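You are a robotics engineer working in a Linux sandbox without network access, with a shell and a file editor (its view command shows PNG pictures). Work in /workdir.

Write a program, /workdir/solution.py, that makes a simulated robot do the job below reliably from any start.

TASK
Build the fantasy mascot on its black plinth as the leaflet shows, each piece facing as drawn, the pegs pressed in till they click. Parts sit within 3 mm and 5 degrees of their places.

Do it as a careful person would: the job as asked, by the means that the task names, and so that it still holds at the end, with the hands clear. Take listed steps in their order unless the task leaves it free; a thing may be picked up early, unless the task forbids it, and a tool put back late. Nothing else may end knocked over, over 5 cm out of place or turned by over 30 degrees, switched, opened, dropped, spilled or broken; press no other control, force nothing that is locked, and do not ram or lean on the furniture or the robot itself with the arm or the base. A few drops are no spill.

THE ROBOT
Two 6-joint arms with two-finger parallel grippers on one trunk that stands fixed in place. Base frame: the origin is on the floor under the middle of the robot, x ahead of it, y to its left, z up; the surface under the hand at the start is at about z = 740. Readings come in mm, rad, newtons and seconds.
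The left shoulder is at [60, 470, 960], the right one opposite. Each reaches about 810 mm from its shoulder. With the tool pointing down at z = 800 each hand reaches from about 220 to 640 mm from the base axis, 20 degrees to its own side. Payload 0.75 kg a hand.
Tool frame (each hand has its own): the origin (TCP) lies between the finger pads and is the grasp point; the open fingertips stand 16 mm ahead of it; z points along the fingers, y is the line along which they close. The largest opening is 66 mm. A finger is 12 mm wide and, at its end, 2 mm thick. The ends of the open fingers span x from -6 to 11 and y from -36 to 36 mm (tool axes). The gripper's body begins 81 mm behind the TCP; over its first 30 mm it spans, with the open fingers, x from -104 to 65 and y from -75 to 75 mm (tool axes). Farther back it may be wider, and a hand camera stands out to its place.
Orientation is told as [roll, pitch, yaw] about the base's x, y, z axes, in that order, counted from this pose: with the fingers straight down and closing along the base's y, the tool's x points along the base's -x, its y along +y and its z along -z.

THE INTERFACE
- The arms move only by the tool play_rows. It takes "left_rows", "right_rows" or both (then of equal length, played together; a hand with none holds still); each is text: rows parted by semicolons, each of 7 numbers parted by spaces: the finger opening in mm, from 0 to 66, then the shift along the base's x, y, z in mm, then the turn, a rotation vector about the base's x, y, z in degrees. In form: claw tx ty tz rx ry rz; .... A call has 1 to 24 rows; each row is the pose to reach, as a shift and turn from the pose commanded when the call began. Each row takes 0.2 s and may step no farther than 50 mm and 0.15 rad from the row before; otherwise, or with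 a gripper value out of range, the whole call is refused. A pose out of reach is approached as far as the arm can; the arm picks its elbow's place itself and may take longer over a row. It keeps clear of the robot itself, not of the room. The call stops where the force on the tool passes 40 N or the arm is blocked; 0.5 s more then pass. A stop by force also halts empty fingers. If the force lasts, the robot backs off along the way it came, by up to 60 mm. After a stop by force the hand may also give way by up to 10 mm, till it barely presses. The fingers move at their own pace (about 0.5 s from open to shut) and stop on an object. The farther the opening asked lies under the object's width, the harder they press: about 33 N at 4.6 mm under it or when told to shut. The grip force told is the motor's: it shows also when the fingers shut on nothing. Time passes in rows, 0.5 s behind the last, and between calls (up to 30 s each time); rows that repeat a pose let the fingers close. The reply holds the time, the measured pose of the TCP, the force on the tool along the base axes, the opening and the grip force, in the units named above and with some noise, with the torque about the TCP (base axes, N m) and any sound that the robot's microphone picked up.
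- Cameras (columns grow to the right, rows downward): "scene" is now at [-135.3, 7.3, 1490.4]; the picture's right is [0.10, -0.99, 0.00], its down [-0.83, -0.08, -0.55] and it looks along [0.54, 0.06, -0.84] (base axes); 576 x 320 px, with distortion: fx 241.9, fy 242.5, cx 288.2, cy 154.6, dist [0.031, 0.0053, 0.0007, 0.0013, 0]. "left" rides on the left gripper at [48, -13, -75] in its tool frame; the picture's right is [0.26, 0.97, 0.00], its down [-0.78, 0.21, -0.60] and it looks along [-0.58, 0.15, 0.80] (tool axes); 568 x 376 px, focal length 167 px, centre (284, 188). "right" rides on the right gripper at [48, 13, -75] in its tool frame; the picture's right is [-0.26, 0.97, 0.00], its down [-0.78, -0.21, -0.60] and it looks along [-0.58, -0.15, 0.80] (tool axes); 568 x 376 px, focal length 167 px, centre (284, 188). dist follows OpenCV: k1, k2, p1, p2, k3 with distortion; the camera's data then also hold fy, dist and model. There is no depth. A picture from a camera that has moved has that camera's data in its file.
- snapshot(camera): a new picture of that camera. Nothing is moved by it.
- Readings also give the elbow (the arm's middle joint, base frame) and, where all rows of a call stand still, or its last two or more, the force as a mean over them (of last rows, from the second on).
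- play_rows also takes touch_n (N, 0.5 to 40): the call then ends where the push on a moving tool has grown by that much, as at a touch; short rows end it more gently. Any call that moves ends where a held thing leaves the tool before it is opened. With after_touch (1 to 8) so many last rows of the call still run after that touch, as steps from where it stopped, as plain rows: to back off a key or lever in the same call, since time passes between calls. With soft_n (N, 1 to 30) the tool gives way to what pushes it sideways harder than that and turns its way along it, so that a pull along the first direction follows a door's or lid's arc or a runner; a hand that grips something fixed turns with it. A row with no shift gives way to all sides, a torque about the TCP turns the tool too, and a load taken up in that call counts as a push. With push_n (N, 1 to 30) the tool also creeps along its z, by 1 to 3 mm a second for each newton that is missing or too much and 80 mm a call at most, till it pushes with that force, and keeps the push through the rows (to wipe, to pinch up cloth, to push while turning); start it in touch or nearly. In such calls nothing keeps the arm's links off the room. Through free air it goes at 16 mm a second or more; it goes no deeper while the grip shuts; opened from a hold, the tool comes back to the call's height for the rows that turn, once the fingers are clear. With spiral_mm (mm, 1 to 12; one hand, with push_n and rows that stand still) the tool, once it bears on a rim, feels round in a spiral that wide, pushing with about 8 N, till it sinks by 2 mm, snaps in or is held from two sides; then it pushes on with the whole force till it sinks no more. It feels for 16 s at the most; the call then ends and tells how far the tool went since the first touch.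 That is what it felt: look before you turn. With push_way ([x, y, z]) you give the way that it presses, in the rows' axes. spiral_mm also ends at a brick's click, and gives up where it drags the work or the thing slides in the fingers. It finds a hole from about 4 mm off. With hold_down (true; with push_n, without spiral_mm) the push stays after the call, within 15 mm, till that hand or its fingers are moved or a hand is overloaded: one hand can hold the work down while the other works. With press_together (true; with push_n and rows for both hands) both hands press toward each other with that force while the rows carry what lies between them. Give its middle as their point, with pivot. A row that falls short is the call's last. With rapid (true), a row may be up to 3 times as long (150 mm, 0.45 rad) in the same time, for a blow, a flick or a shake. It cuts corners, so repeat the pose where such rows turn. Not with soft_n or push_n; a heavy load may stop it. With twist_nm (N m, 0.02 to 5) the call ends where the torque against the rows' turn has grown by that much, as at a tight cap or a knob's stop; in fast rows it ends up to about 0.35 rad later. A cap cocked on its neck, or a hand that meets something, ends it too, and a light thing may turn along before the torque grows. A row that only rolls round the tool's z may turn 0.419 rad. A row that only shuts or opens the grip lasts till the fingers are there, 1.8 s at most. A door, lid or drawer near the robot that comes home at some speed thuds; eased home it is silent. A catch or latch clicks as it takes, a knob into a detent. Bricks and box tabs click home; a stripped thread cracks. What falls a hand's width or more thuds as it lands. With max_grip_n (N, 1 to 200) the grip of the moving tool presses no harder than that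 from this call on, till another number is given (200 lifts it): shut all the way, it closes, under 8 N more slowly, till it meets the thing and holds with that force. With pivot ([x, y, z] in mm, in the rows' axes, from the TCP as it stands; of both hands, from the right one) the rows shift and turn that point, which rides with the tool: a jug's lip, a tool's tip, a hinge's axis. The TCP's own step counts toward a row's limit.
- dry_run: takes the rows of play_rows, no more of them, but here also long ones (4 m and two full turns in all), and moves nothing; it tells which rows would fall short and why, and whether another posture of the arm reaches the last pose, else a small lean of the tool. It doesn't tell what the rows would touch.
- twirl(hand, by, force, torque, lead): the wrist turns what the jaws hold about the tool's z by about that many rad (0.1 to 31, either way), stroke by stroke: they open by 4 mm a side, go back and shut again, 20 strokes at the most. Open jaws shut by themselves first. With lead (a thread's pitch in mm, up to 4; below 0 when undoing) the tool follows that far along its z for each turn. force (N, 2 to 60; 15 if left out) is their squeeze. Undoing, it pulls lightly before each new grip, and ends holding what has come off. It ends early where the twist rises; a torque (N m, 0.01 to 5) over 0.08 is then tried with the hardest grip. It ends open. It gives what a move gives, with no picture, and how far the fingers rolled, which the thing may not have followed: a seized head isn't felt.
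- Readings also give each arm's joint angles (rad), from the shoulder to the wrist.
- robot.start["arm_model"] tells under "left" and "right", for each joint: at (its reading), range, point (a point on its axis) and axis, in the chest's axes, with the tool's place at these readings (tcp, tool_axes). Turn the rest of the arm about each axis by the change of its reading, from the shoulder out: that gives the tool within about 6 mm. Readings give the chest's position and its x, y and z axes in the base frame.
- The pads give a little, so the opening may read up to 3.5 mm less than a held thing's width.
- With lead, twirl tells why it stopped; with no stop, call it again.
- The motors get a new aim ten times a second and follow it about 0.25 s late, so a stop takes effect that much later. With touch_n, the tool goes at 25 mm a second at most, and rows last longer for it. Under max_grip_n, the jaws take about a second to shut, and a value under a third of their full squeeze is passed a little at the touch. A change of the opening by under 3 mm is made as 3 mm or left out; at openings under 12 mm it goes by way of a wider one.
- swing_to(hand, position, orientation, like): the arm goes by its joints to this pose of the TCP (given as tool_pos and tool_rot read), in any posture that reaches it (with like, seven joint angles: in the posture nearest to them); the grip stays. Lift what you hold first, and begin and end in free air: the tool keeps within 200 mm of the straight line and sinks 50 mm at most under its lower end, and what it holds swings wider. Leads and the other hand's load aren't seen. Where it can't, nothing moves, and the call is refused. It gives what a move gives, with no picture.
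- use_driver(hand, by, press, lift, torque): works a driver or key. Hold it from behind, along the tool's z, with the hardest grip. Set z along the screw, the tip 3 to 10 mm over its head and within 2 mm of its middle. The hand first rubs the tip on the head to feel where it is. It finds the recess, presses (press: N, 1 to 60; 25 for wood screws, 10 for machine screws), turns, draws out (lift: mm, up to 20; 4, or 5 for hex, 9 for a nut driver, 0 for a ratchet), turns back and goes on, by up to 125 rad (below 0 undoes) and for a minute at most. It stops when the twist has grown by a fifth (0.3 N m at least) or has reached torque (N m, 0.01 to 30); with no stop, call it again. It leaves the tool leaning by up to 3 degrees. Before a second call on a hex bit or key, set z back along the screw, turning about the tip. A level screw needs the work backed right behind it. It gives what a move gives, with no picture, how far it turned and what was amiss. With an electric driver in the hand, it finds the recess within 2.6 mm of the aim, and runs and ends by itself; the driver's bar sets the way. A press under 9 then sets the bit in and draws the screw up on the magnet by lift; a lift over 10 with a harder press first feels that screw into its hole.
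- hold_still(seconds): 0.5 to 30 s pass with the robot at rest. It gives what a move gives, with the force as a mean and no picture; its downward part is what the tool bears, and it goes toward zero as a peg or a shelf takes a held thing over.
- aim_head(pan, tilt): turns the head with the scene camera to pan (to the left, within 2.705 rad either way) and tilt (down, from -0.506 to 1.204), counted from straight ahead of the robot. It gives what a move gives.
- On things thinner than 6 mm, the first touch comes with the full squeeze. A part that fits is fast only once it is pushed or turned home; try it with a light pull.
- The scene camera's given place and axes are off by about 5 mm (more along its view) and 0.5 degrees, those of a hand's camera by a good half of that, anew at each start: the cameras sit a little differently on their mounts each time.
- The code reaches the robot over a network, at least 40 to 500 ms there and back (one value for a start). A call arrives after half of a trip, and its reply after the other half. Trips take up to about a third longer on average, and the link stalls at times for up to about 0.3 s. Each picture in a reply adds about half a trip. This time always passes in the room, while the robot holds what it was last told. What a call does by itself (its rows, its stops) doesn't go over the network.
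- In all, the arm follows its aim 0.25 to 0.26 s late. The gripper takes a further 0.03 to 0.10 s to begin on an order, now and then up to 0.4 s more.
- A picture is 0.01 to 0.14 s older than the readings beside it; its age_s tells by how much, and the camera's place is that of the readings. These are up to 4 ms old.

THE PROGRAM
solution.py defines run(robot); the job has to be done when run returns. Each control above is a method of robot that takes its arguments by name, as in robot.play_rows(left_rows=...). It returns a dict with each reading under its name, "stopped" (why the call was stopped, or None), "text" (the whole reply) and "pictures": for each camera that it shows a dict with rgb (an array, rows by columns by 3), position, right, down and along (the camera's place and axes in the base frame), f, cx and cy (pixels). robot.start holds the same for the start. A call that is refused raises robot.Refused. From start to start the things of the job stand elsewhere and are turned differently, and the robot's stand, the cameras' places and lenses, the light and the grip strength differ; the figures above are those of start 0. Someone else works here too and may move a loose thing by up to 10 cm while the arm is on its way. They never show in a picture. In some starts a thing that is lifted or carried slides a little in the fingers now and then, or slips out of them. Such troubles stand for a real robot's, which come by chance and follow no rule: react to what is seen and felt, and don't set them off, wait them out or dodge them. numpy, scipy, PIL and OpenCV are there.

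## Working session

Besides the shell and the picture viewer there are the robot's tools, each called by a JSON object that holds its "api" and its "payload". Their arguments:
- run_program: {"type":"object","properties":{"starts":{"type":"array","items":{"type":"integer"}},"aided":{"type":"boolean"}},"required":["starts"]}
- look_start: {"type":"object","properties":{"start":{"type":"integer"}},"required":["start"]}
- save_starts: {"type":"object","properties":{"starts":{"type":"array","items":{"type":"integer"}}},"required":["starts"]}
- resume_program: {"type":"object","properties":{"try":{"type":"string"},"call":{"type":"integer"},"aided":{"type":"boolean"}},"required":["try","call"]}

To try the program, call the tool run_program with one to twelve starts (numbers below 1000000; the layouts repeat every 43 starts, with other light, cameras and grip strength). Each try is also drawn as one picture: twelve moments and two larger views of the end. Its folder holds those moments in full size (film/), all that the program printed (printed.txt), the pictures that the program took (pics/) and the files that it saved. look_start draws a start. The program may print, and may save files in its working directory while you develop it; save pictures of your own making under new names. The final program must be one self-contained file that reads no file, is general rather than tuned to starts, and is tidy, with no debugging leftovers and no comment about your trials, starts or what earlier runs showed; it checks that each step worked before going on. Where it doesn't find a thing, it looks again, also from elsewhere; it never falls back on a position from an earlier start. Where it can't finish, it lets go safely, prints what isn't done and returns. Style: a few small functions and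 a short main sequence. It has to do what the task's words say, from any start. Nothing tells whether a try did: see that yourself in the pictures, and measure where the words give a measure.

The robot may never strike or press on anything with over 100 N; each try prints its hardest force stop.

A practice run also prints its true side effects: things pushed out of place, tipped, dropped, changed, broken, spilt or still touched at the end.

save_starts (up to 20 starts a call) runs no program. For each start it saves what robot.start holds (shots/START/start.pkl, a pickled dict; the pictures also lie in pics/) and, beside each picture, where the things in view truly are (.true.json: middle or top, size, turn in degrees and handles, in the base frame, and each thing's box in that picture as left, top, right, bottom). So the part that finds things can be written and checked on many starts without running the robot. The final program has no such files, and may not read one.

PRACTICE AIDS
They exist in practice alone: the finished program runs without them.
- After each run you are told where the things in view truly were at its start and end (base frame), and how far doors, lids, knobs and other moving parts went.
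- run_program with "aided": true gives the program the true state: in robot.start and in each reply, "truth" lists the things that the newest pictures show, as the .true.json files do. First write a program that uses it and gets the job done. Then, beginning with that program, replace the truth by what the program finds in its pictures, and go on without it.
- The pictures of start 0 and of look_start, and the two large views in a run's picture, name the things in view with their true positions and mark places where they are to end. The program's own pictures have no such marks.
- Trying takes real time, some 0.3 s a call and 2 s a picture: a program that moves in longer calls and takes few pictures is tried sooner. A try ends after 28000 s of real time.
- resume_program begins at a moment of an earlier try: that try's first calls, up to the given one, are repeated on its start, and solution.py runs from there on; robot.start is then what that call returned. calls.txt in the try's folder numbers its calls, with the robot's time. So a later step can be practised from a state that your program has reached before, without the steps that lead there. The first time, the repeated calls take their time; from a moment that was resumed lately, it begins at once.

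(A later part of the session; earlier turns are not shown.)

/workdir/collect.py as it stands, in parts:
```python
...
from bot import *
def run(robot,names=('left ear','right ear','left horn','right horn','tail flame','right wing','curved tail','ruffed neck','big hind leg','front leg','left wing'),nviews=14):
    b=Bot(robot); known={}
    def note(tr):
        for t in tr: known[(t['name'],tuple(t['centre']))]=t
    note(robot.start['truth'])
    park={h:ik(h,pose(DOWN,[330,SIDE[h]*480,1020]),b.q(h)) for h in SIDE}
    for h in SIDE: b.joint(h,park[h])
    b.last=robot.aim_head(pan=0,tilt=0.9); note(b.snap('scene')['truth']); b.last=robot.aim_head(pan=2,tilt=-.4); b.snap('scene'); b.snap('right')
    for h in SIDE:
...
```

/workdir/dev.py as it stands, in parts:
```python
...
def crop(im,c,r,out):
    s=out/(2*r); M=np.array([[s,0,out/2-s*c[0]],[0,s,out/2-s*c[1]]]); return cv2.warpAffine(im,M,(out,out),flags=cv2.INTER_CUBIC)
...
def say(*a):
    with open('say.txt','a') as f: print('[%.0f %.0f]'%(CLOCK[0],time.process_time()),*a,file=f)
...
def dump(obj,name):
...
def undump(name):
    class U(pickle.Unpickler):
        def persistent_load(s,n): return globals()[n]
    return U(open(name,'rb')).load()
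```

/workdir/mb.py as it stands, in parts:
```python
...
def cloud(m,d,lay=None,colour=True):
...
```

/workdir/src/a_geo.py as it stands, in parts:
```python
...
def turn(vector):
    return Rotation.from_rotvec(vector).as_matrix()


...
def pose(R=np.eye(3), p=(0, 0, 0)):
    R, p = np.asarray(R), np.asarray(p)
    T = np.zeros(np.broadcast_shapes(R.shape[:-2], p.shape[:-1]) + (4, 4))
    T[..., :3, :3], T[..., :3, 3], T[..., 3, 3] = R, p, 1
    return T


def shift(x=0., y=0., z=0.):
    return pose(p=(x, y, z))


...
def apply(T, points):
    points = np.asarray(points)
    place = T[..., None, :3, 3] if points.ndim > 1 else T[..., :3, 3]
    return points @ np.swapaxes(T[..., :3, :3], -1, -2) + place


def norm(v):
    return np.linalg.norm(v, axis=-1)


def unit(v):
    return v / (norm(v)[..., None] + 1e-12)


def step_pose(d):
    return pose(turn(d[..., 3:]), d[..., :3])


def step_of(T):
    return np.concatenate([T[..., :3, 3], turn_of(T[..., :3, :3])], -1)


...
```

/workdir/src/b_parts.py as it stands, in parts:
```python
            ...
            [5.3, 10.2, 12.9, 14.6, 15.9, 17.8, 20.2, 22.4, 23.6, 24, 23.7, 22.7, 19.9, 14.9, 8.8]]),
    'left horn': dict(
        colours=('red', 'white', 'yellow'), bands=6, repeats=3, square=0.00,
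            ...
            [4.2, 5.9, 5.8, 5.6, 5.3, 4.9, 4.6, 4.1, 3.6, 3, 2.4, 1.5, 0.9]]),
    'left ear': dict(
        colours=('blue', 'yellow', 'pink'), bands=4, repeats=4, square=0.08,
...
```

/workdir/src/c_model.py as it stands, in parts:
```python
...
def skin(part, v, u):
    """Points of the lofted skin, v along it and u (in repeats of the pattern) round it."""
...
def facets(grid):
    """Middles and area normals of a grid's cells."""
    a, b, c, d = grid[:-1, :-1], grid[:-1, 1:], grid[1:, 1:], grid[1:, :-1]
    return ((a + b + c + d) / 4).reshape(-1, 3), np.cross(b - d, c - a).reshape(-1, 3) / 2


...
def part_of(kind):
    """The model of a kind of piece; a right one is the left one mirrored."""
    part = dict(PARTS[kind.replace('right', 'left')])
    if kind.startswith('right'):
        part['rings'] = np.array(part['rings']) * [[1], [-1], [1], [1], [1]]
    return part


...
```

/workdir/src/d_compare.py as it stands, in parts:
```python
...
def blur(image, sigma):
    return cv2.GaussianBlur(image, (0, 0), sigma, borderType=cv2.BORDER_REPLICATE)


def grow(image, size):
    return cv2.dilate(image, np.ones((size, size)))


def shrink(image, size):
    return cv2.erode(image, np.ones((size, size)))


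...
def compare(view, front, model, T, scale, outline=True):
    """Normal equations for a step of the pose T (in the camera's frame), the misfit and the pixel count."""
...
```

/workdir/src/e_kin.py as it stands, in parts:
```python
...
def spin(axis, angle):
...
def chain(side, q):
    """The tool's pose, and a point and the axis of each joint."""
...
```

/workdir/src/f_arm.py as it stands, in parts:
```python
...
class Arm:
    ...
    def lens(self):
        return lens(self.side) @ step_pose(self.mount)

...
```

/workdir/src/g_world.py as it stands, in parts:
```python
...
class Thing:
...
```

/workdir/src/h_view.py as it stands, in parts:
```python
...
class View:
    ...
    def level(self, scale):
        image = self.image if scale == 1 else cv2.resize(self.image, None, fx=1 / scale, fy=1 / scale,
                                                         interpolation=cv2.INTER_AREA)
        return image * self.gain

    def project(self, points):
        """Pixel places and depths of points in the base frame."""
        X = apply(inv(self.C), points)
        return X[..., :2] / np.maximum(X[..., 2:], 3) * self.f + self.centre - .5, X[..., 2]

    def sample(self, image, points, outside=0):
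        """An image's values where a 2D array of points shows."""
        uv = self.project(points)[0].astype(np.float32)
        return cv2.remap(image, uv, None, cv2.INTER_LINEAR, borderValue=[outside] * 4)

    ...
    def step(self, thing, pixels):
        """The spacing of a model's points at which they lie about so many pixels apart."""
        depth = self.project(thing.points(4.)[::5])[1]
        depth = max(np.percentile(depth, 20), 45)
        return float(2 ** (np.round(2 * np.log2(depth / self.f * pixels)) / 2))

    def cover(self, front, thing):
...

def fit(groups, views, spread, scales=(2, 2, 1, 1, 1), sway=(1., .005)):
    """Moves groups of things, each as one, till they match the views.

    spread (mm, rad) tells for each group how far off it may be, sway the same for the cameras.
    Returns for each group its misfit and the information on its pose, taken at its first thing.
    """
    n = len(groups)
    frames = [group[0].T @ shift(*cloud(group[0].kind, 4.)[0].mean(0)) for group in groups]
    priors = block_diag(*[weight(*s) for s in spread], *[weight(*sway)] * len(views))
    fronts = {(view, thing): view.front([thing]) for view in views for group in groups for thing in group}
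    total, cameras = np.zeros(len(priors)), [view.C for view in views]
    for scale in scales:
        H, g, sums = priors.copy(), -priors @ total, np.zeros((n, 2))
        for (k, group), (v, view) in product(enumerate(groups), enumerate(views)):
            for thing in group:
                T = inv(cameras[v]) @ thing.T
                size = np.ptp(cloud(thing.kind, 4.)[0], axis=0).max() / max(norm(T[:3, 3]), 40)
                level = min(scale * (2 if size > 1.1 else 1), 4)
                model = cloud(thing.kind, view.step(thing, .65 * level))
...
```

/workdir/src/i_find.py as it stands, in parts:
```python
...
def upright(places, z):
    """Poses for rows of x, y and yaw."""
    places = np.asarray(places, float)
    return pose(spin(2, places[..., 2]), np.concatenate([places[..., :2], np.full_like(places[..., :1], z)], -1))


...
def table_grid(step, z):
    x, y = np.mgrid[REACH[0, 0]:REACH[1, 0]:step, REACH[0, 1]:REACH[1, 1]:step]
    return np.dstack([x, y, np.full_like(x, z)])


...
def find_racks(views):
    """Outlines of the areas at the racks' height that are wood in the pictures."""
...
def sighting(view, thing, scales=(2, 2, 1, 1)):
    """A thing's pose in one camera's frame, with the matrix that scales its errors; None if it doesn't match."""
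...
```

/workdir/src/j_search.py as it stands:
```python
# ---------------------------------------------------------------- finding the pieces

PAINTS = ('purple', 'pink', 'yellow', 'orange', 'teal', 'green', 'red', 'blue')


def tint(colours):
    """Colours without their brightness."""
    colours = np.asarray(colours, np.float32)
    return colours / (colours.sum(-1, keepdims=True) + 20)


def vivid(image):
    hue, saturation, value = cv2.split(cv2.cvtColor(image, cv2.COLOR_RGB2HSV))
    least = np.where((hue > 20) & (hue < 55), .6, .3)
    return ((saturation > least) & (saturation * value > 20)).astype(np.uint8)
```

{"api": "run_program", "payload": {"starts": [0,5]}}

```text
start 0: the program ran to its end; ended at 106 s after 78 calls; force stops 0; side effects: none; picture: runs/014_start0/film.png
truly, at the start (base frame, mm): mascot plinth middle [465.0, -20.0, 751.0], turned -90.0 degrees; mascot body middle [329.0, 87.0, 773.0], turned 78.0 degrees; front leg middle [600.0, 235.0, 749.0], turned -2.0 degrees; front leg middle [289.0, 241.0, 749.0], turned 121.0 degrees; big hind leg middle [445.0, 363.0, 750.0], turned 91.0 degrees; big hind leg middle [581.0, -99.0, 750.0], turned -99.0 degrees; back spine middle [379.0, -188.0, 771.0], turned -95.0 degrees; back spine middle [376.0, -230.0, 771.0], turned 85.0 degrees; back spine middle [373.0, -275.0, 771.0], turned -5.0 degrees; back spine middle [368.0, -320.0, 771.0], turned -95.0 degrees; back spine middle [364.0, -361.0, 771.0], turned 85.0 degrees; ruffed neck middle [520.0, 482.0, 757.0], turned 104.0 degrees; curved tail middle [594.0, 50.0, 748.0], turned 87.0 degrees; left wing middle [468.0, -438.0, 754.0], turned -52.0 degrees; right wing middle [666.0, -242.0, 747.0], turned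 178.0 degrees; mascot head middle [319.0, 326.0, 761.0], turned 117.0 degrees
truly, at the end (base frame, mm): mascot plinth middle [465.0, -20.0, 751.0], turned -90.0 degrees; mascot body middle [329.0, 87.0, 773.0], turned 78.0 degrees; front leg middle [600.0, 235.0, 749.0], turned -2.0 degrees; front leg middle [289.0, 241.0, 749.0], turned 121.0 degrees; big hind leg middle [445.0, 363.0, 750.0], turned 91.0 degrees; big hind leg middle [581.0, -99.0, 750.0], turned -99.0 degrees; back spine middle [379.0, -188.0, 771.0], turned -95.0 degrees; back spine middle [376.0, -230.0, 771.0], turned 85.0 degrees; back spine middle [373.0, -275.0, 771.0], turned -5.0 degrees; back spine middle [368.0, -320.0, 771.0], turned -95.0 degrees; back spine middle [364.0, -361.0, 771.0], turned 85.0 degrees; ruffed neck middle [520.0, 482.0, 757.0], turned 104.0 degrees; curved tail middle [594.0, 50.0, 748.0], turned 87.0 degrees; left wing middle [468.0, -438.0, 754.0], turned -52.0 degrees; right wing middle [666.0, -242.0, 747.0], turned 178.0 degrees; mascot head middle [319.0, 326.0, 761.0], turned 117.0 degrees

start 5: the program ran to its end; ended at 121 s after 87 calls; force stops 0; side effects: none; picture: runs/014_start5/film.png
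truly, at the start (base frame, mm): mascot plinth middle [487.0, -5.0, 751.0], turned 45.0 degrees; mascot body middle [402.0, 226.0, 773.0], turned -74.0 degrees; front leg middle [686.0, 300.0, 749.0], turned -157.0 degrees; front leg middle [428.0, 365.0, 749.0], turned -10.0 degrees; big hind leg middle [449.0, 455.0, 750.0], turned -6.0 degrees; big hind leg middle [587.0, 143.0, 750.0], turned 6.0 degrees; back spine middle [440.0, -195.0, 771.0], turned -90.0 degrees; back spine middle [440.0, -237.0, 771.0], turned 90.0 degrees; back spine middle [441.0, -282.0, 771.0], turned 0.0 degrees; back spine middle [440.0, -327.0, 771.0], turned -90.0 degrees; back spine middle [440.0, -369.0, 771.0], turned 90.0 degrees; ruffed neck middle [670.0, 363.0, 757.0], turned -139.0 degrees; curved tail middle [667.0, 241.0, 748.0], turned 168.0 degrees; left wing middle [602.0, -471.0, 744.0], turned -126.0 degrees; right wing middle [599.0, -228.0, 800.0], turned -90.0 degrees; mascot head middle [370.0, 392.0, 761.0], turned -52.0 degrees
truly, at the end (base frame, mm): mascot plinth middle [487.0, -5.0, 751.0], turned 45.0 degrees; mascot body middle [402.0, 226.0, 773.0], turned -74.0 degrees; front leg middle [686.0, 300.0, 749.0], turned -157.0 degrees; front leg middle [428.0, 365.0, 749.0], turned -10.0 degrees; big hind leg middle [449.0, 455.0, 750.0], turned -6.0 degrees; big hind leg middle [587.0, 143.0, 750.0], turned 6.0 degrees; back spine middle [440.0, -195.0, 771.0], turned -90.0 degrees; back spine middle [440.0, -237.0, 771.0], turned 90.0 degrees; back spine middle [441.0, -282.0, 771.0], turned 0.0 degrees; back spine middle [440.0, -327.0, 771.0], turned -90.0 degrees; back spine middle [440.0, -369.0, 771.0], turned 90.0 degrees; ruffed neck middle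 [670.0, 363.0, 757.0], turned -139.0 degrees; curved tail middle [667.0, 241.0, 748.0], turned 168.0 degrees; left wing middle [602.0, -471.0, 744.0], turned -126.0 degrees; right wing middle [599.0, -228.0, 800.0], turned -90.0 degrees; mascot head middle [370.0, 392.0, 761.0], turned -52.0 degrees
```

```bash
cd /workdir; cat runs/014*/say.txt
```

```text
[73 6] calibration [1.8 1.4 1.3 2.3 1.8 4.2 2.3 2.6 1.7 0.8 1.4 2.5 0.8 1.2] [(array([-0.005,  0.003, -0.004, -0.019,  0.045, -0.032]), array([-0.628,  0.086,  1.151,  0.005, -0.001, -0.   ])), (array([-0.007,  0.002, -0.001,  0.042, -0.01 , -0.047]), array([ 2.525,  0.183,  2.412,  0.   ,  0.001, -0.   ]))] [[  0.014   1.     -0.001 463.571]
 [ -1.      0.014  -0.    -14.861]
 [ -0.      0.001   1.    761.948]
 [  0.      0.      0.      1.   ]]
[106 7] done
[88 7] calibration [1.9 2.1 1.6 2.7 1.5 2.  1.1 1.1 1.6 1.  1.4 0.8 2.3 2.3] [(array([ 0.028,  0.007, -0.006, -0.073, -0.028, -0.031]), array([ 0.187,  0.872, -2.292, -0.003,  0.006,  0.005])), (array([ 0.016,  0.006, -0.011, -0.038, -0.022,  0.012]), array([-0.531, -1.064, -0.612, -0.002,  0.001,  0.001]))] [[  0.71   -0.704  -0.    491.941]
 [  0.704   0.71    0.001  -4.209]
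 [ -0.     -0.001   1.    761.92 ]
 [  0.      0.      0.      1.   ]]
[120 8] done
```

```bash
cd /workdir; cat >> src/j_search.py <<'E'


class Mask:
    """What a view shows of coloured things that are not yet accounted for."""

    def __init__(self, view, without=()):
        self.view, self.front = view, view.front(without)
        image = view.level(1)
        mask = vivid(blur(image, .6))
        self.paint = (((tint(image)[..., None, :] - tint([COLOUR[p] for p in PAINTS])) ** 2).sum(-1).argmin(-1) + 1) * mask
        self.tint = tint(blur(image * mask[..., None], 2) / (blur(mask.astype(np.float32), 2)[..., None] + .01))
        mask = shrink(grow(mask, 5), 5)
        self.gap = cv2.distanceTransform(1 - mask, cv2.DIST_L2, 3) - cv2.distanceTransform(mask, cv2.DIST_L2, 3) + mask - .5


def seeds(masks, paint):
    """Places where the views agree on a patch of a paint, the largest first."""
    found = []
    for z in (747, 757, 768, 780, 800, 820):
        grid = table_grid(3., z)
        hits, looks = np.zeros((2,) + grid.shape[:2], np.float32)
        for mask in masks:
            ours = blur((mask.paint == PAINTS.index(paint) + 1).astype(np.float32), 1.2)
            share, front = cv2.split(mask.view.sample(np.dstack([np.minimum(2 * ours, 1), shrink(mask.front, 3)]), grid))
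            depth = mask.view.project(grid)[1]
            seen = (front > depth - 2) & (depth > 40) & (depth < 420)
            hits, looks = hits + share * seen, looks + seen
        agreed = (hits / (looks + .7)) ** 3
        area = blur(agreed, 2.5)
        for i, j in zip(*np.nonzero((area == grow(area, 9)) & (area > .02))):
            found.append((area[i, j], grid[i, j]))
    kept = []
    for _, place in sorted(found, key=lambda pair: -pair[0]):
        if all(norm((place - other) * [1, 1, .5]) > 24 for other in kept):
            kept.append(place)
    return kept


@lru_cache
def sketch(kind):
    """A few rings of points of a piece, their normals and mean tints, and the corners that it can rest on."""
    part = part_of(kind)
    points, normals = facets(skin(part, np.linspace(0, 1, 28)[:, None], np.linspace(0, part['repeats'], 31)[None]))
    points, normals = (a.reshape(27, 30, 3)[[0, 3, 6, 9, 13, 17, 20, 23, 26], 1::3].reshape(-1, 3) for a in (points, normals))
    fine, _, colours = cloud(kind, 1.5)
    near = cKDTree(fine).query(points, 40)[1]
    coloured = vivid(colours[None])[0][near][..., None]
    tints = tint((colours[near] * coloured).sum(1) / (coloured.sum(1) + .01))
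    corners = cloud(kind, 4.)[0]
    return points.astype(np.float32), unit(normals).astype(np.float32), tints, corners[ConvexHull(corners).vertices]


def roughness(kind, masks, poses):
    """How badly poses of a piece match the coloured patches."""
    points, normals, tints, _ = sketch(kind)
    total, count = 0, 1
    for mask in masks:
        T = (inv(mask.view.C) @ poses).astype(np.float32)
        X = apply(T, points)
        facing = ((X * (normals @ np.swapaxes(T[:, :3, :3], 1, 2))).sum(2) < 0).reshape(-1, 9, 10)
        rim = (facing != np.roll(facing, 1, 2)) | (facing != np.roll(facing, -1, 2))
        scale = np.maximum(X[..., 2], 5) / np.float32(mask.view.f)
        uv = X[..., :2] / scale[..., None] + (mask.view.centre - .5).astype(np.float32)
        gap, front, colour = (cv2.remap(a, uv, None, cv2.INTER_NEAREST) for a in (mask.gap, mask.front, mask.tint))
        seen = front > X[..., 2] - 3
        gap = np.where(gap > 0, np.minimum(gap * scale, 7), np.minimum(-gap * scale, 4) * rim.reshape(gap.shape))
        off = np.minimum(((colour - tints) ** 2).sum(2) * 120, 6) * facing.reshape(gap.shape)
        total, count = total + ((gap ** 2 + off) * seen + 5 * ~seen).sum(1), count + 90
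    return total / count


@lru_cache
def attitudes(kind):
    """Orientations to start a search from: all in which the piece can lie or stand, and random ones."""
    corners = sketch(kind)[3]
    hull = ConvexHull(corners).equations
    heights = -(hull[:, :3] @ cloud(kind, 4.)[0].mean(0) + hull[:, 3])
    ups = [UP]
    for down in hull[np.argsort(heights), :3]:
        if len(ups) < 5 and max(np.array(ups) @ -down) < .8:
            ups.append(-down)
    lying = [Rotation.align_vectors([UP], [up])[0].as_matrix() for up in ups]
    lying = (spin(2, np.arange(30) * np.pi / 15)[:, None] @ np.array(lying)).reshape(-1, 3, 3)
    return np.r_[lying, lying, Rotation.random(500, 0).as_matrix()]


def guesses(kind, masks, place, count=5):
    """Poses of a piece near a place that match the patches, each unlike the better ones."""
    middle, corners = sketch(kind)[0].mean(0), sketch(kind)[3]
    R = attitudes(kind)
    size = norm(corners - middle).max()
    p = place + RANDOM.normal(size=(len(R), 3)) * size * .08
    p[::2, 2] = 0
    for shake, breadth in ((1, 40), (.8, 25), (.5, 15), (.3, 10), (.2, 8), (0, count)):
        p[:, 2] = np.maximum(p[:, 2], TABLE - (R[:, 2] @ (corners - middle).T).min(1) - 1)
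        poses = pose(R, p - R @ middle)
        costs = roughness(kind, masks, poses)
        order, best = np.argsort(costs), []
        while len(order) and len(best) < breadth:
            best.append(order[0])
            order = order[(R[order] * R[order[0]]).sum((1, 2)) < 1 + 2 * np.cos(.6)]
        R, p = np.repeat(R[best], 300 // breadth, 0), np.repeat(p[best], 300 // breadth, 0)
        noise = RANDOM.normal(size=(len(R), 6)) * shake * (np.arange(len(R)) % (300 // breadth) > 0)[:, None]
        noise *= RANDOM.uniform(.2, 1, (len(R), 1))
        R, p = turn(noise[:, 3:] * .25) @ R, p + noise[:, :3] * (2 + .12 * size)
    return [(costs[i], poses[i]) for i in best]


def best_views(masks, place, count):
    """The masks that show a place best: unhidden, near and from different sides."""
    around = place + box((-18, 18), (-18, 18), (4, 14))[None]
    worth = np.array([(mask.view.sample(mask.front, around) > mask.view.project(around)[1] - 3).mean() ** 2
                      * (mask.view.project(place)[1] > 40) / norm(place - mask.view.C[:3, 3]) for mask in masks])
    sights = unit(place - np.array([mask.view.C[:3, 3] for mask in masks]))
    chosen = []
    while len(chosen) < count and worth.max() > 4e-4:
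        chosen.append(masks[worth.argmax()])
        worth = worth * np.minimum(norm(sights - sights[worth.argmax()]) * 2, 1)
    return chosen


def identify(kinds, masks, place):
    """The piece of one of these kinds that best explains the patch at a place, and its misfit."""
    masks = best_views(masks, place, 4)
    if not masks:
        return None, 1
    views = [mask.view for mask in masks]
    options = [(cost, Thing(kind, T)) for kind in kinds for cost, T in guesses(kind, masks, place)]
    least = min(cost for cost, _ in options)
    things = [thing for cost, thing in sorted(options, key=lambda o: o[0])[:8] if cost < min(1.5 * least + 1, 9)]
    fronts = [mask.front for mask in masks]
    for scales, kept in (((2, 1, 1), 3), ((1, 1, 1, 1), 1)):
        misfits = [fit([[thing]], views, [(10, .3)], scales, (1.5, .006), fronts).misfit[0] for thing in things]
        things = [things[i] for i in np.argsort(misfits)[:kept]]
    say('   ', kinds, place, round(least, 1), np.sort(misfits).round(3), things and things[0].kind)  # DEV
    return (things[0], min(misfits)) if things else (None, 1)


def take_stock(world, views):
    """Finds the pieces that are missing from the world, the large ones first."""
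    masks = [Mask(view) for view in views]
    for paint, kinds in SORTS:
        places = seeds(masks, paint) if any(lacking(world, kind) for kind in kinds) else []
        for place in places[:12]:
            wanted = [kind for kind in kinds if lacking(world, kind)]
            if wanted and all(norm(thing.points(4.) - place).min() > 9 for thing in world.things[1:]):
                thing, misfit = identify(wanted, masks, place)
                if misfit < .25:
                    world.things.append(thing)
                    for mask in masks:
                        mask.view.cover(mask.front, thing)


STOCK = {'front leg': 2, 'hind leg': 2, 'spine': 5}
SORTS = (('teal', ['body']), ('green', ['head']), ('pink', ['left wing', 'right wing', 'tail']), ('purple', ['front leg']),
         ('orange', ['hind leg', 'flame']), ('yellow', ['neck', 'spine']), ('blue', ['left ear', 'right ear']),
         ('red', ['left horn', 'right horn']))


def lacking(world, kind):
    return STOCK.get(kind, 1) - sum(thing.kind == kind for thing in world.things)
E
python3 - <<'E'
s=open('/workdir/src/h_view.py').read()
s=s.replace("sway=(1., .005)):","sway=(1., .005), hidden=None):")
s=s.replace("    fronts = {(view, thing): view.front([thing]) for view in views for group in groups for thing in group}\n","    fronts = {(view, thing): hidden[v] if hidden else view.front([thing])\n              for v, view in enumerate(views) for group in groups for thing in group}\n")
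open('/workdir/src/h_view.py','w').write(s)
E
cat >> dev.py <<'E'
NAME={'front leg':'front leg','big hind leg':'hind leg','ruffed neck':'neck','curved tail':'tail','tail flame':'flame','back spine':'spine','mascot head':'head','mascot body':'body','mascot plinth':'plinth'}
def describe(t):
    p=cloud(t.kind,2.)[0];c=apply(t.T,(p.min(0)+p.max(0))/2)
    return '%s %s yaw %.0f tilt %.0f low %.1f'%(t.kind,c.round(1),np.degrees(np.arctan2(t.T[1,0],t.T[0,0])),np.degrees(np.arccos(np.clip(t.T[2,2],-1,1))),t.points()[:,2].min())
def overlay(v,t,size=200,pad=1.):
    v.hook=lambda L:(L['image'],L['expected']*(.5+.5*L['free'][...,None]));o=compare(v,v.front([t]),cloud(t.kind,v.step(t,.6)),inv(v.C)@t.T,1,t.kind!='plinth');v.hook=None
    if o is None: return [np.zeros((size,size,3),np.uint8)]*2
    h,w=o[0].shape[:2];return [crop(np.clip(a*1.3,0,255).astype(np.uint8),(w/2,h/2),max(h,w)/2*pad,size) for a in o[:2]]
E
cat > t.py <<'E'
import dev
from dev import *
dev.say=print
for run in sys.argv[1:]:
    w,S,V,M,_=undump(f'runs/{run}/survey.pkl');t0=time.time()
    w.racks=find_racks(V);take_stock(w,V+[s.view for s in S]);print(time.time()-t0,len(w.things))
    for t in w.things: print(describe(t))
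E
timeout 500 python3 t.py 014_start0
```

```text
    ['body'] [321.  52. 800.] 9.2 [] []
    ['body'] [327.  85. 800.] 5.0 [0.4   0.462 0.502] body
    ['body'] [339. 118. 800.] 8.2 [0.501 0.564] body
    ['body'] [330. 103. 757.] 2.7 [0.171] body
    ['head'] [315. 328. 780.] 2.7 [0.222 0.435 0.45 ] head
    ['left wing', 'right wing', 'tail'] [ 666. -224.  747.] 2.5 [0.107 0.129 0.234] right wing
    ['left wing', 'tail'] [ 465. -440.  747.] 1.6 [0.119] left wing
    ['tail'] [681. -44. 768.] 5.0 [0.397 0.411 0.421] tail
    ['tail'] [705. -41. 800.] 4.5 [0.364 0.384 0.393] tail
    ['tail'] [606.  64. 747.] 1.6 [0.243 0.249 0.282] tail
    ['front leg'] [477.  34. 768.] 4.1 [0.291 0.39  0.503] front leg
    ['front leg'] [444.  34. 768.] 4.5 [0.221 0.269 0.361] front leg
    ['front leg'] [ 543. -680.  820.] 4.6 [0.104 0.133 0.133] front leg
    ['hind leg', 'flame'] [603. -95. 747.] 4.2 [0.289 0.319 0.321] flame
    ['hind leg', 'flame'] [333. -44. 747.] 2.7 [0.184 0.239 0.26 ] flame
    ['hind leg'] [480. -50. 768.] 4.6 [0.419 0.432 0.462] hind leg
    ['hind leg'] [447. -50. 768.] 4.7 [0.439 0.45  0.518] hind leg
    ['hind leg'] [447. 367. 757.] 3.3 [0.21  0.352 0.368] hind leg
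    ['hind leg'] [555. -89. 757.] 6.6 [0.361 0.369 0.382] hind leg
    ['hind leg'] [ 699. -104.  780.] 7.0 [0.378 0.379 0.387] hind leg
    ['hind leg'] [ 798. -530.  820.] 6.3 [0.246 0.262 0.272] hind leg
    ['neck', 'spine'] [510. 487. 757.] 2.4 [0.206 0.263 0.286] neck
    ['spine'] [462.  64. 768.] 3.5 [0.388 0.424 0.434] spine
    ['spine'] [ 372. -272.  768.] 1.4 [0.169 0.292 0.294] spine
    ['spine'] [ 381. -185.  768.] 2.0 [0.133 0.159 0.18 ] spine
    ['spine'] [ 369. -317.  768.] 3.0 [0.138 0.138 0.241] spine
    ['spine'] [ 375. -227.  768.] 2.1 [0.175 0.209 0.227] spine
    ['spine'] [ 366. -359.  768.] 2.7 [0.163 0.171 0.28 ] spine
    ['left ear', 'right ear'] [ 390. -407.  747.] 1.8 [0.146 0.166 0.166] left ear
    ['right ear'] [ 318. -398.  747.] 1.8 [0.19  0.191 0.299] right ear
    ['left horn', 'right horn'] [336. -80. 747.] 2.1 [0.174 0.174 0.232] right horn
    ['left horn'] [ 591. -425.  747.] 4.7 [0.165 0.166 0.245] left horn
40.339340686798096 21
plinth [463.3   3.1 762. ] yaw -89 tilt 0 low 761.9
body [326.4  91.1 771.7] yaw 78 tilt 0 low 738.1
head [313.5 328.9 761.6] yaw 118 tilt 0 low 739.8
right wing [ 666.  -234.2  746.5] yaw 178 tilt 112 low 739.2
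left wing [ 468.9 -434.   752.2] yaw -51 tilt 89 low 738.5
tail [597.8  59.5 743. ] yaw 84 tilt 95 low 733.5
front leg [439.5  31.5 739.1] yaw 94 tilt 103 low 722.3
front leg [ 542.1 -687.4  818.7] yaw -38 tilt 115 low 799.0
flame [323.4 -41.  748.8] yaw -109 tilt 94 low 741.5
hind leg [439.  368.6 749.6] yaw 92 tilt 89 low 739.5
hind leg [ 785.1 -528.9  829.1] yaw -113 tilt 74 low 812.1
neck [511.8 488.5 754.7] yaw 162 tilt 63 low 734.3
spine [ 373.4 -271.6  769.1] yaw -4 tilt 1 low 747.1
spine [ 379.7 -184.4  770.1] yaw -95 tilt 1 low 748.1
spine [ 368.4 -316.4  769.9] yaw -93 tilt 1 low 748.0
spine [ 375.8 -226.   768.7] yaw 87 tilt 2 low 746.7
spine [ 365.6 -358.   768.9] yaw 84 tilt 1 low 746.9
left ear [ 381.4 -408.9  746. ] yaw 23 tilt 103 low 739.9
right ear [ 307.8 -396.8  743.8] yaw -31 tilt 107 low 738.0
right horn [330.7 -75.1 746.1] yaw -54 tilt 82 low 740.2
left horn [ 593.1 -436.3  743.8] yaw 120 tilt 100 low 739.0
```

```bash
cd /workdir; cat > t.py <<'E'
import dev
from dev import *
TR={'014_start0':(465,-20,-90),'014_start5':(487,-5,45)}
def grav(side,q):
    T,P,A=chain(side,q)
    m=[(1,.8,.8*P[2]+.2*P[1]),(2,.75,(P[2]+P[3])/2+.1*(P[3]-P[2])),(5,.9,P[3]+110*T[:3,2]-8*T[:3,0])]
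    return np.array([sum(k*9.81e-3*np.cross(p-P[j],-UP)@A[j] for j0,k,p in m if j<=j0) for j in range(6)])
for run,(x,y,yaw) in TR.items():
  w,S,V,M,_=undump(f'runs/{run}/survey.pkl');P=upright([x,y,np.radians(yaw)],762)
  for a in w.arms:
    ss=[s for s in S if s.view.arm is a];G=[grav(a.side,s.view.reading) for s in ss]
    for mode in ('fixed','xy','flex'):
        def f(x):
            o=[x[:12]/([.015]*3+[.035]*3+[1.8]*3+[.004]*3),x[12:]/5]
            for s,g in zip(ss,G):
                C=chain(a.side,s.view.reading+x[:6]+(g*[0,x[14],x[15],x[16],x[17],0]*1e-3 if mode=='flex' else 0))[0]@lens(a.side)@step_pose(x[6:12]);o.append(s.whiten@step_of(inv(C@s.seen)@shift(*x[12:14]*(mode=='xy'))@P))
            return np.concatenate(o)
        r=least_squares(f,np.zeros(18),x_scale='jac');print(run,a.name,mode,'chi2 %.0f'%(2*r.cost),r.x[:6]*1e3,r.x[6:9],r.x[12:])
E
timeout 500 python3 t.py
```

```text
014_start0 left fixed chi2 116 [ -1.83    2.657  -9.735 -18.512  42.181 -42.87 ] [-2.012 -2.386  3.85 ] [0. 0. 0. 0. 0. 0.]
014_start0 left xy chi2 52 [ 11.489   4.253  -5.039 -19.104  45.016 -29.361] [-0.644  0.183  1.347] [-9.164 -1.729  0.     0.     0.     0.   ]
014_start0 left flex chi2 100 [ -2.043   7.132  13.613 -18.425  41.788 -43.524] [-1.956 -2.664  4.171] [ 0.    -0.    -0.583 -5.754  3.868  2.936]
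014_start0 right fixed chi2 62 [-14.243   0.182   4.954  41.409  -9.496 -39.88 ] [2.676 1.072 1.123] [0. 0. 0. 0. 0. 0.]
014_start0 right xy chi2 28 [-17.343   1.825  -0.866  41.488  -9.988 -43.597] [2.631 0.127 2.45 ] [3.364 0.913 0.    0.    0.    0.   ]
014_start0 right flex chi2 55 [-14.345  -3.532   0.84   41.575  -9.533 -39.956] [2.646 1.14  1.078] [ 0.     0.     0.429  1.169 -0.71  -4.164]
014_start5 left fixed chi2 77 [ 35.519   3.716   1.144 -74.883 -27.52  -19.65 ] [-0.109  1.316 -3.256] [0. 0. 0. 0. 0. 0.]
014_start5 left xy chi2 43 [ 20.169   6.216  -3.464 -72.577 -27.424 -34.638] [ 0.134  1.346 -2.74 ] [7.759 4.825 0.    0.    0.    0.   ]
014_start5 left flex chi2 71 [ 35.6    -0.095  -3.355 -74.717 -28.688 -19.802] [-0.193  0.708 -2.603] [ 0.    -0.     0.079  1.776  4.659  2.535]
014_start5 right fixed chi2 69 [ 21.623   3.545  -2.628 -39.392 -20.713  13.69 ] [-0.714 -0.246 -2.706] [0. 0. 0. 0. 0. 0.]
014_start5 right xy chi2 22 [ 17.731   5.826  -9.786 -38.357 -22.326  10.206] [-0.539 -0.925 -0.754] [3.937 1.298 0.    0.    0.    0.   ]
014_start5 right flex chi2 47 [ 21.187  -8.688   2.193 -37.313 -21.479  12.685] [-0.753 -0.923 -1.759] [ 0.    -0.     0.891 -0.416  7.801  0.341]
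```

```bash
cd /workdir; cat > t2.py <<'E'
import dev,tru
from dev import *
dev.say=lambda *a:0
out={}
for run,n in (('014_start0',0),('014_start5',5)):
    w,S,V,M,_=undump(f'runs/{run}/survey.pkl');w.racks=find_racks(V);V=V+[s.view for s in S];masks=[Mask(v) for v in V];L=[]
    for t in tru.things(n):
        k=NAME.get(t['name'],t['name'])
        if k not in('body','head','left wing','right wing','front leg','hind leg','tail'): continue
        th,m=identify([k],masks,np.array(t['centre'])+[0,4,0])
        if m<.27: w.things.append(th);L.append((th,t));print(describe(th),t['centre'],t['yaw'],round(m,2))
    L.append((w.plinth,[t for t in tru.things(n) if 'plinth' in t['name']][0]))
    S=[]
    for th,t in L:
        for v in V:
            uv,z=v.project(th.middle)
            if 50<z<330 and 20<uv[0]<550 and 0<uv[1]<170:
                s=sighting(v,th,(2,2,2,1,1,1))
                if s: S.append(s)
    print(len(S));out[run]=(w,S,L)
    dump((w,S,L),f'/tmp/{run}.pkl')
E
timeout 500 python3 t2.py
cat > t.py <<'E'
import dev
from dev import *
def grav(side,q):
    T,P,A=chain(side,q)
    m=[(1,.8,.8*P[2]+.2*P[1]),(2,.75,(P[2]+P[3])/2+.1*(P[3]-P[2])),(5,.9,P[3]+110*T[:3,2]-8*T[:3,0])]
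    return np.array([sum(k*9.81e-3*np.cross(p-P[j],-UP)@A[j] for j0,k,p in m if j<=j0) for j in range(6)])
for run in ('014_start0','014_start5'):
  w,S,L=undump(f'/tmp/{run}.pkl');TH=[l[0] for l in L];G=[grav(s.view.arm.side,s.view.reading) for s in S]
  for mode in ('','b','l','f','g','t','bl','blfgt'):
    sig=np.array([.015]*3+[.035]*3+[1.8]*3+[.004]*3+[4*('b' in mode)]*3+[3*('l' in mode)]*3+[2e-3*('f' in mode)]*2+[1e-2*('f' in mode)]*2+[.01*('g' in mode)]*6+[.01*('t' in mode)]*2)
    act=np.flatnonzero(sig>0);n=len(act)
    def par(x):
        p=np.zeros((2,len(sig)));p[:,act]=x[:2*n].reshape(2,n);return p*sig
    def f(x):
        p=par(x);Ts=[th.T@step_pose(d*[1,1,1,.01,.01,.01]) for th,d in zip(TH,x[2*n:].reshape(-1,6))];o=[x[:2*n]]
        for T,(th,t) in zip(Ts,L):
            c=cloud(th.kind,4.)[0];c=apply(T,(c.min(0)+c.max(0))/2 if th.kind!='plinth' else [0,0,-11]);o.append((c-t['centre'])/.7)
        o.append(Ts[-1][2,:2]/.001)
        for s,g in zip(S,G):
            a=s.view.arm;y=p[(1-a.side)//2];q=s.view.reading;T,P,A=chain(a.side,q+y[:6]+g*np.r_[0,y[18:22],0]+y[22:28]*(q-[.5,.3,1.2,0,1,0]))
            T=T.copy();T[:3,3]+=y[12:15]+unit(P[2]-P[1])*y[15]+unit(P[3]-P[2])*y[16]+T[:3,2]*y[17];Rt=turn([y[28],y[29],0]);T=pose(Rt,P[0]-Rt@P[0])@T
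            e=s.whiten@step_of(inv(T@lens(a.side)@step_pose(y[6:12])@s.seen)@Ts[TH.index(s.thing)]);o.append(e/(1+e@e/40)**.25)
        return np.concatenate(o)
    r=least_squares(f,np.zeros(2*n+6*len(TH)),method='lm',ftol=1e-4);p=par(r.x);print(run,mode,'chi2 %.0f'%(2*r.cost),len(S)*6,[(y[act][12:]*np.where(sig[act][12:]<1,1e3,1)).round(1) for y in p])
E
timeout 550 python3 t.py
```

```text
body [326.2  91.2 771.8] yaw 78 tilt 0 low 738.1 [329.0, 87.0, 773.0] 78.0 0.17
front leg [595.4 242.1 748.7] yaw -2 tilt 90 low 739.6 [600.0, 235.0, 749.0] -2.0 0.24
front leg [284.8 243.9 747.4] yaw 121 tilt 90 low 738.2 [289.0, 241.0, 749.0] 121.0 0.21
hind leg [439.4 368.8 748.5] yaw 92 tilt 89 low 738.4 [445.0, 363.0, 750.0] 91.0 0.18
hind leg [580.6 -92.6 747.2] yaw -99 tilt 89 low 737.2 [581.0, -99.0, 750.0] -99.0 0.2
tail [593.   57.  749.7] yaw 87 tilt 96 low 738.9 [594.0, 50.0, 748.0] 87.0 0.2
left wing [ 468.9 -434.   752.2] yaw -51 tilt 89 low 738.5 [468.0, -438.0, 754.0] -52.0 0.12
right wing [ 666.  -234.2  746.5] yaw 178 tilt 112 low 739.2 [666.0, -242.0, 747.0] 178.0 0.11
head [313.3 329.1 761.6] yaw 118 tilt 0 low 739.9 [319.0, 326.0, 761.0] 117.0 0.17
75
body [407.2 227.2 772.1] yaw -74 tilt 0 low 738.4 [402.0, 226.0, 773.0] -74.0 0.19
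front leg [691.6 299.8 747.1] yaw -157 tilt 89 low 737.7 [686.0, 300.0, 749.0] -157.0 0.22
front leg [433.8 366.  748.2] yaw -10 tilt 89 low 738.9 [428.0, 365.0, 749.0] -10.0 0.21
hind leg [454.9 455.9 747.2] yaw -6 tilt 89 low 737.1 [449.0, 455.0, 750.0] -6.0 0.16
hind leg [591.9 144.2 748.9] yaw 7 tilt 89 low 738.6 [587.0, 143.0, 750.0] 6.0 0.22
tail [668.4 240.8 748.5] yaw 165 tilt 102 low 738.6 [667.0, 241.0, 748.0] 168.0 0.22
left wing [ 608.2 -469.5  743.9] yaw -126 tilt 75 low 739.9 [602.0, -471.0, 744.0] -126.0 0.11
right wing [ 604.7 -226.5  800.1] yaw -90 tilt 2 low 745.7 [599.0, -228.0, 800.0] -90.0 0.11
head [375.7 392.3 761.7] yaw -52 tilt 0 low 739.9 [370.0, 392.0, 761.0] -52.0 0.17
70
014_start0  chi2 679 450 [array([], dtype=float64), array([], dtype=float64)]
014_start0 b chi2 414 450 [array([ 7.2, -0.6,  2. ]), array([-1.5, -2.7,  0.8])]
014_start0 l chi2 571 450 [array([1.6, 1.7, 2.1]), array([-2.7, -1.9, -0.2])]
014_start0 f chi2 640 450 [array([-0.3,  0.1,  1. ,  2.1]), array([  0.5,   0.8,  -3.5, -11.1])]
014_start0 g chi2 597 450 [array([-6.8, -4.2, -0.8, -0.4, -0.9,  0.9]), array([ 2. ,  0.9, -1.4,  1.4,  3.5,  0.1])]
014_start0 t chi2 598 450 [array([-5.3,  0.3]), array([-6.5, -5.9])]
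014_start0 bl chi2 401 450 [array([ 6.9, -0.6,  2.7, -0.2,  0.4,  1. ]), array([-0.5, -1.5,  0.8, -1.7, -1. ,  0.5])]
014_start0 blfgt chi2 322 450 [array([ 8.2, -1.2,  2.5, -0.9,  0.2,  0.7, -1.6, -0.5,  5.1,  1.9,  0.3, 10.5,  0.8,  3.3,  2.7, -0.5,  3.8,  8.9]), array([-0.8, -1.9,  0.1, -0.9, -1.5,  0.2,  0.3, -0.1, -2.7, -0.3,  0.3, -2.9,  0.5,  0.7,  0.3,  0.2, -1.4, -5.3])]
014_start5  chi2 529 420 [array([], dtype=float64), array([], dtype=float64)]
014_start5 b chi2 331 420 [array([-6.8, -1.7,  1.3]), array([-5.8,  0.2, -0.8])]
014_start5 l chi2 506 420 [array([ 1.5, -0.7, -2.1]), array([-0.3, -1. , -1.3])]
014_start5 f chi2 480 420 [array([ 0.5, -3.2,  7.8,  6.3]), array([ 0.4, -2.3,  6.1,  8.1])]
014_start5 g chi2 449 420 [array([ 4.2, 10.8,  5.6, -4.5,  2.1, -0.3]), array([ 5.6, 10.9,  6.7, -3.8,  3.6, -0.3])]
014_start5 t chi2 477 420 [array([ 4.3, 10.4]), array([-5.7,  7.4])]
014_start5 bl chi2 329 420 [array([-6.9, -1.6,  1.4,  0.1,  0.3, -1.4]), array([-5.5,  0.1, -1.4,  0.4, -0.3, -0.4])]
014_start5 blfgt chi2 299 420 [array([-6.2, -2.3,  4.1, -0.3,  1.6, -0.3, -0.4,  0.7,  6. ,  6.5,  0.3,  4.5, -0.1,  0.1,  1.8, -0.2,  3.9,  3.5]), array([-5.2, -0.4,  0.1, -0.1, -0.2,  0.2, -0.9, -0.9,  1.9,  5.2, -0.2,  8.4,  2.2, -1.4,  1.3, -0.1, -0.1,  1. ])]
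```

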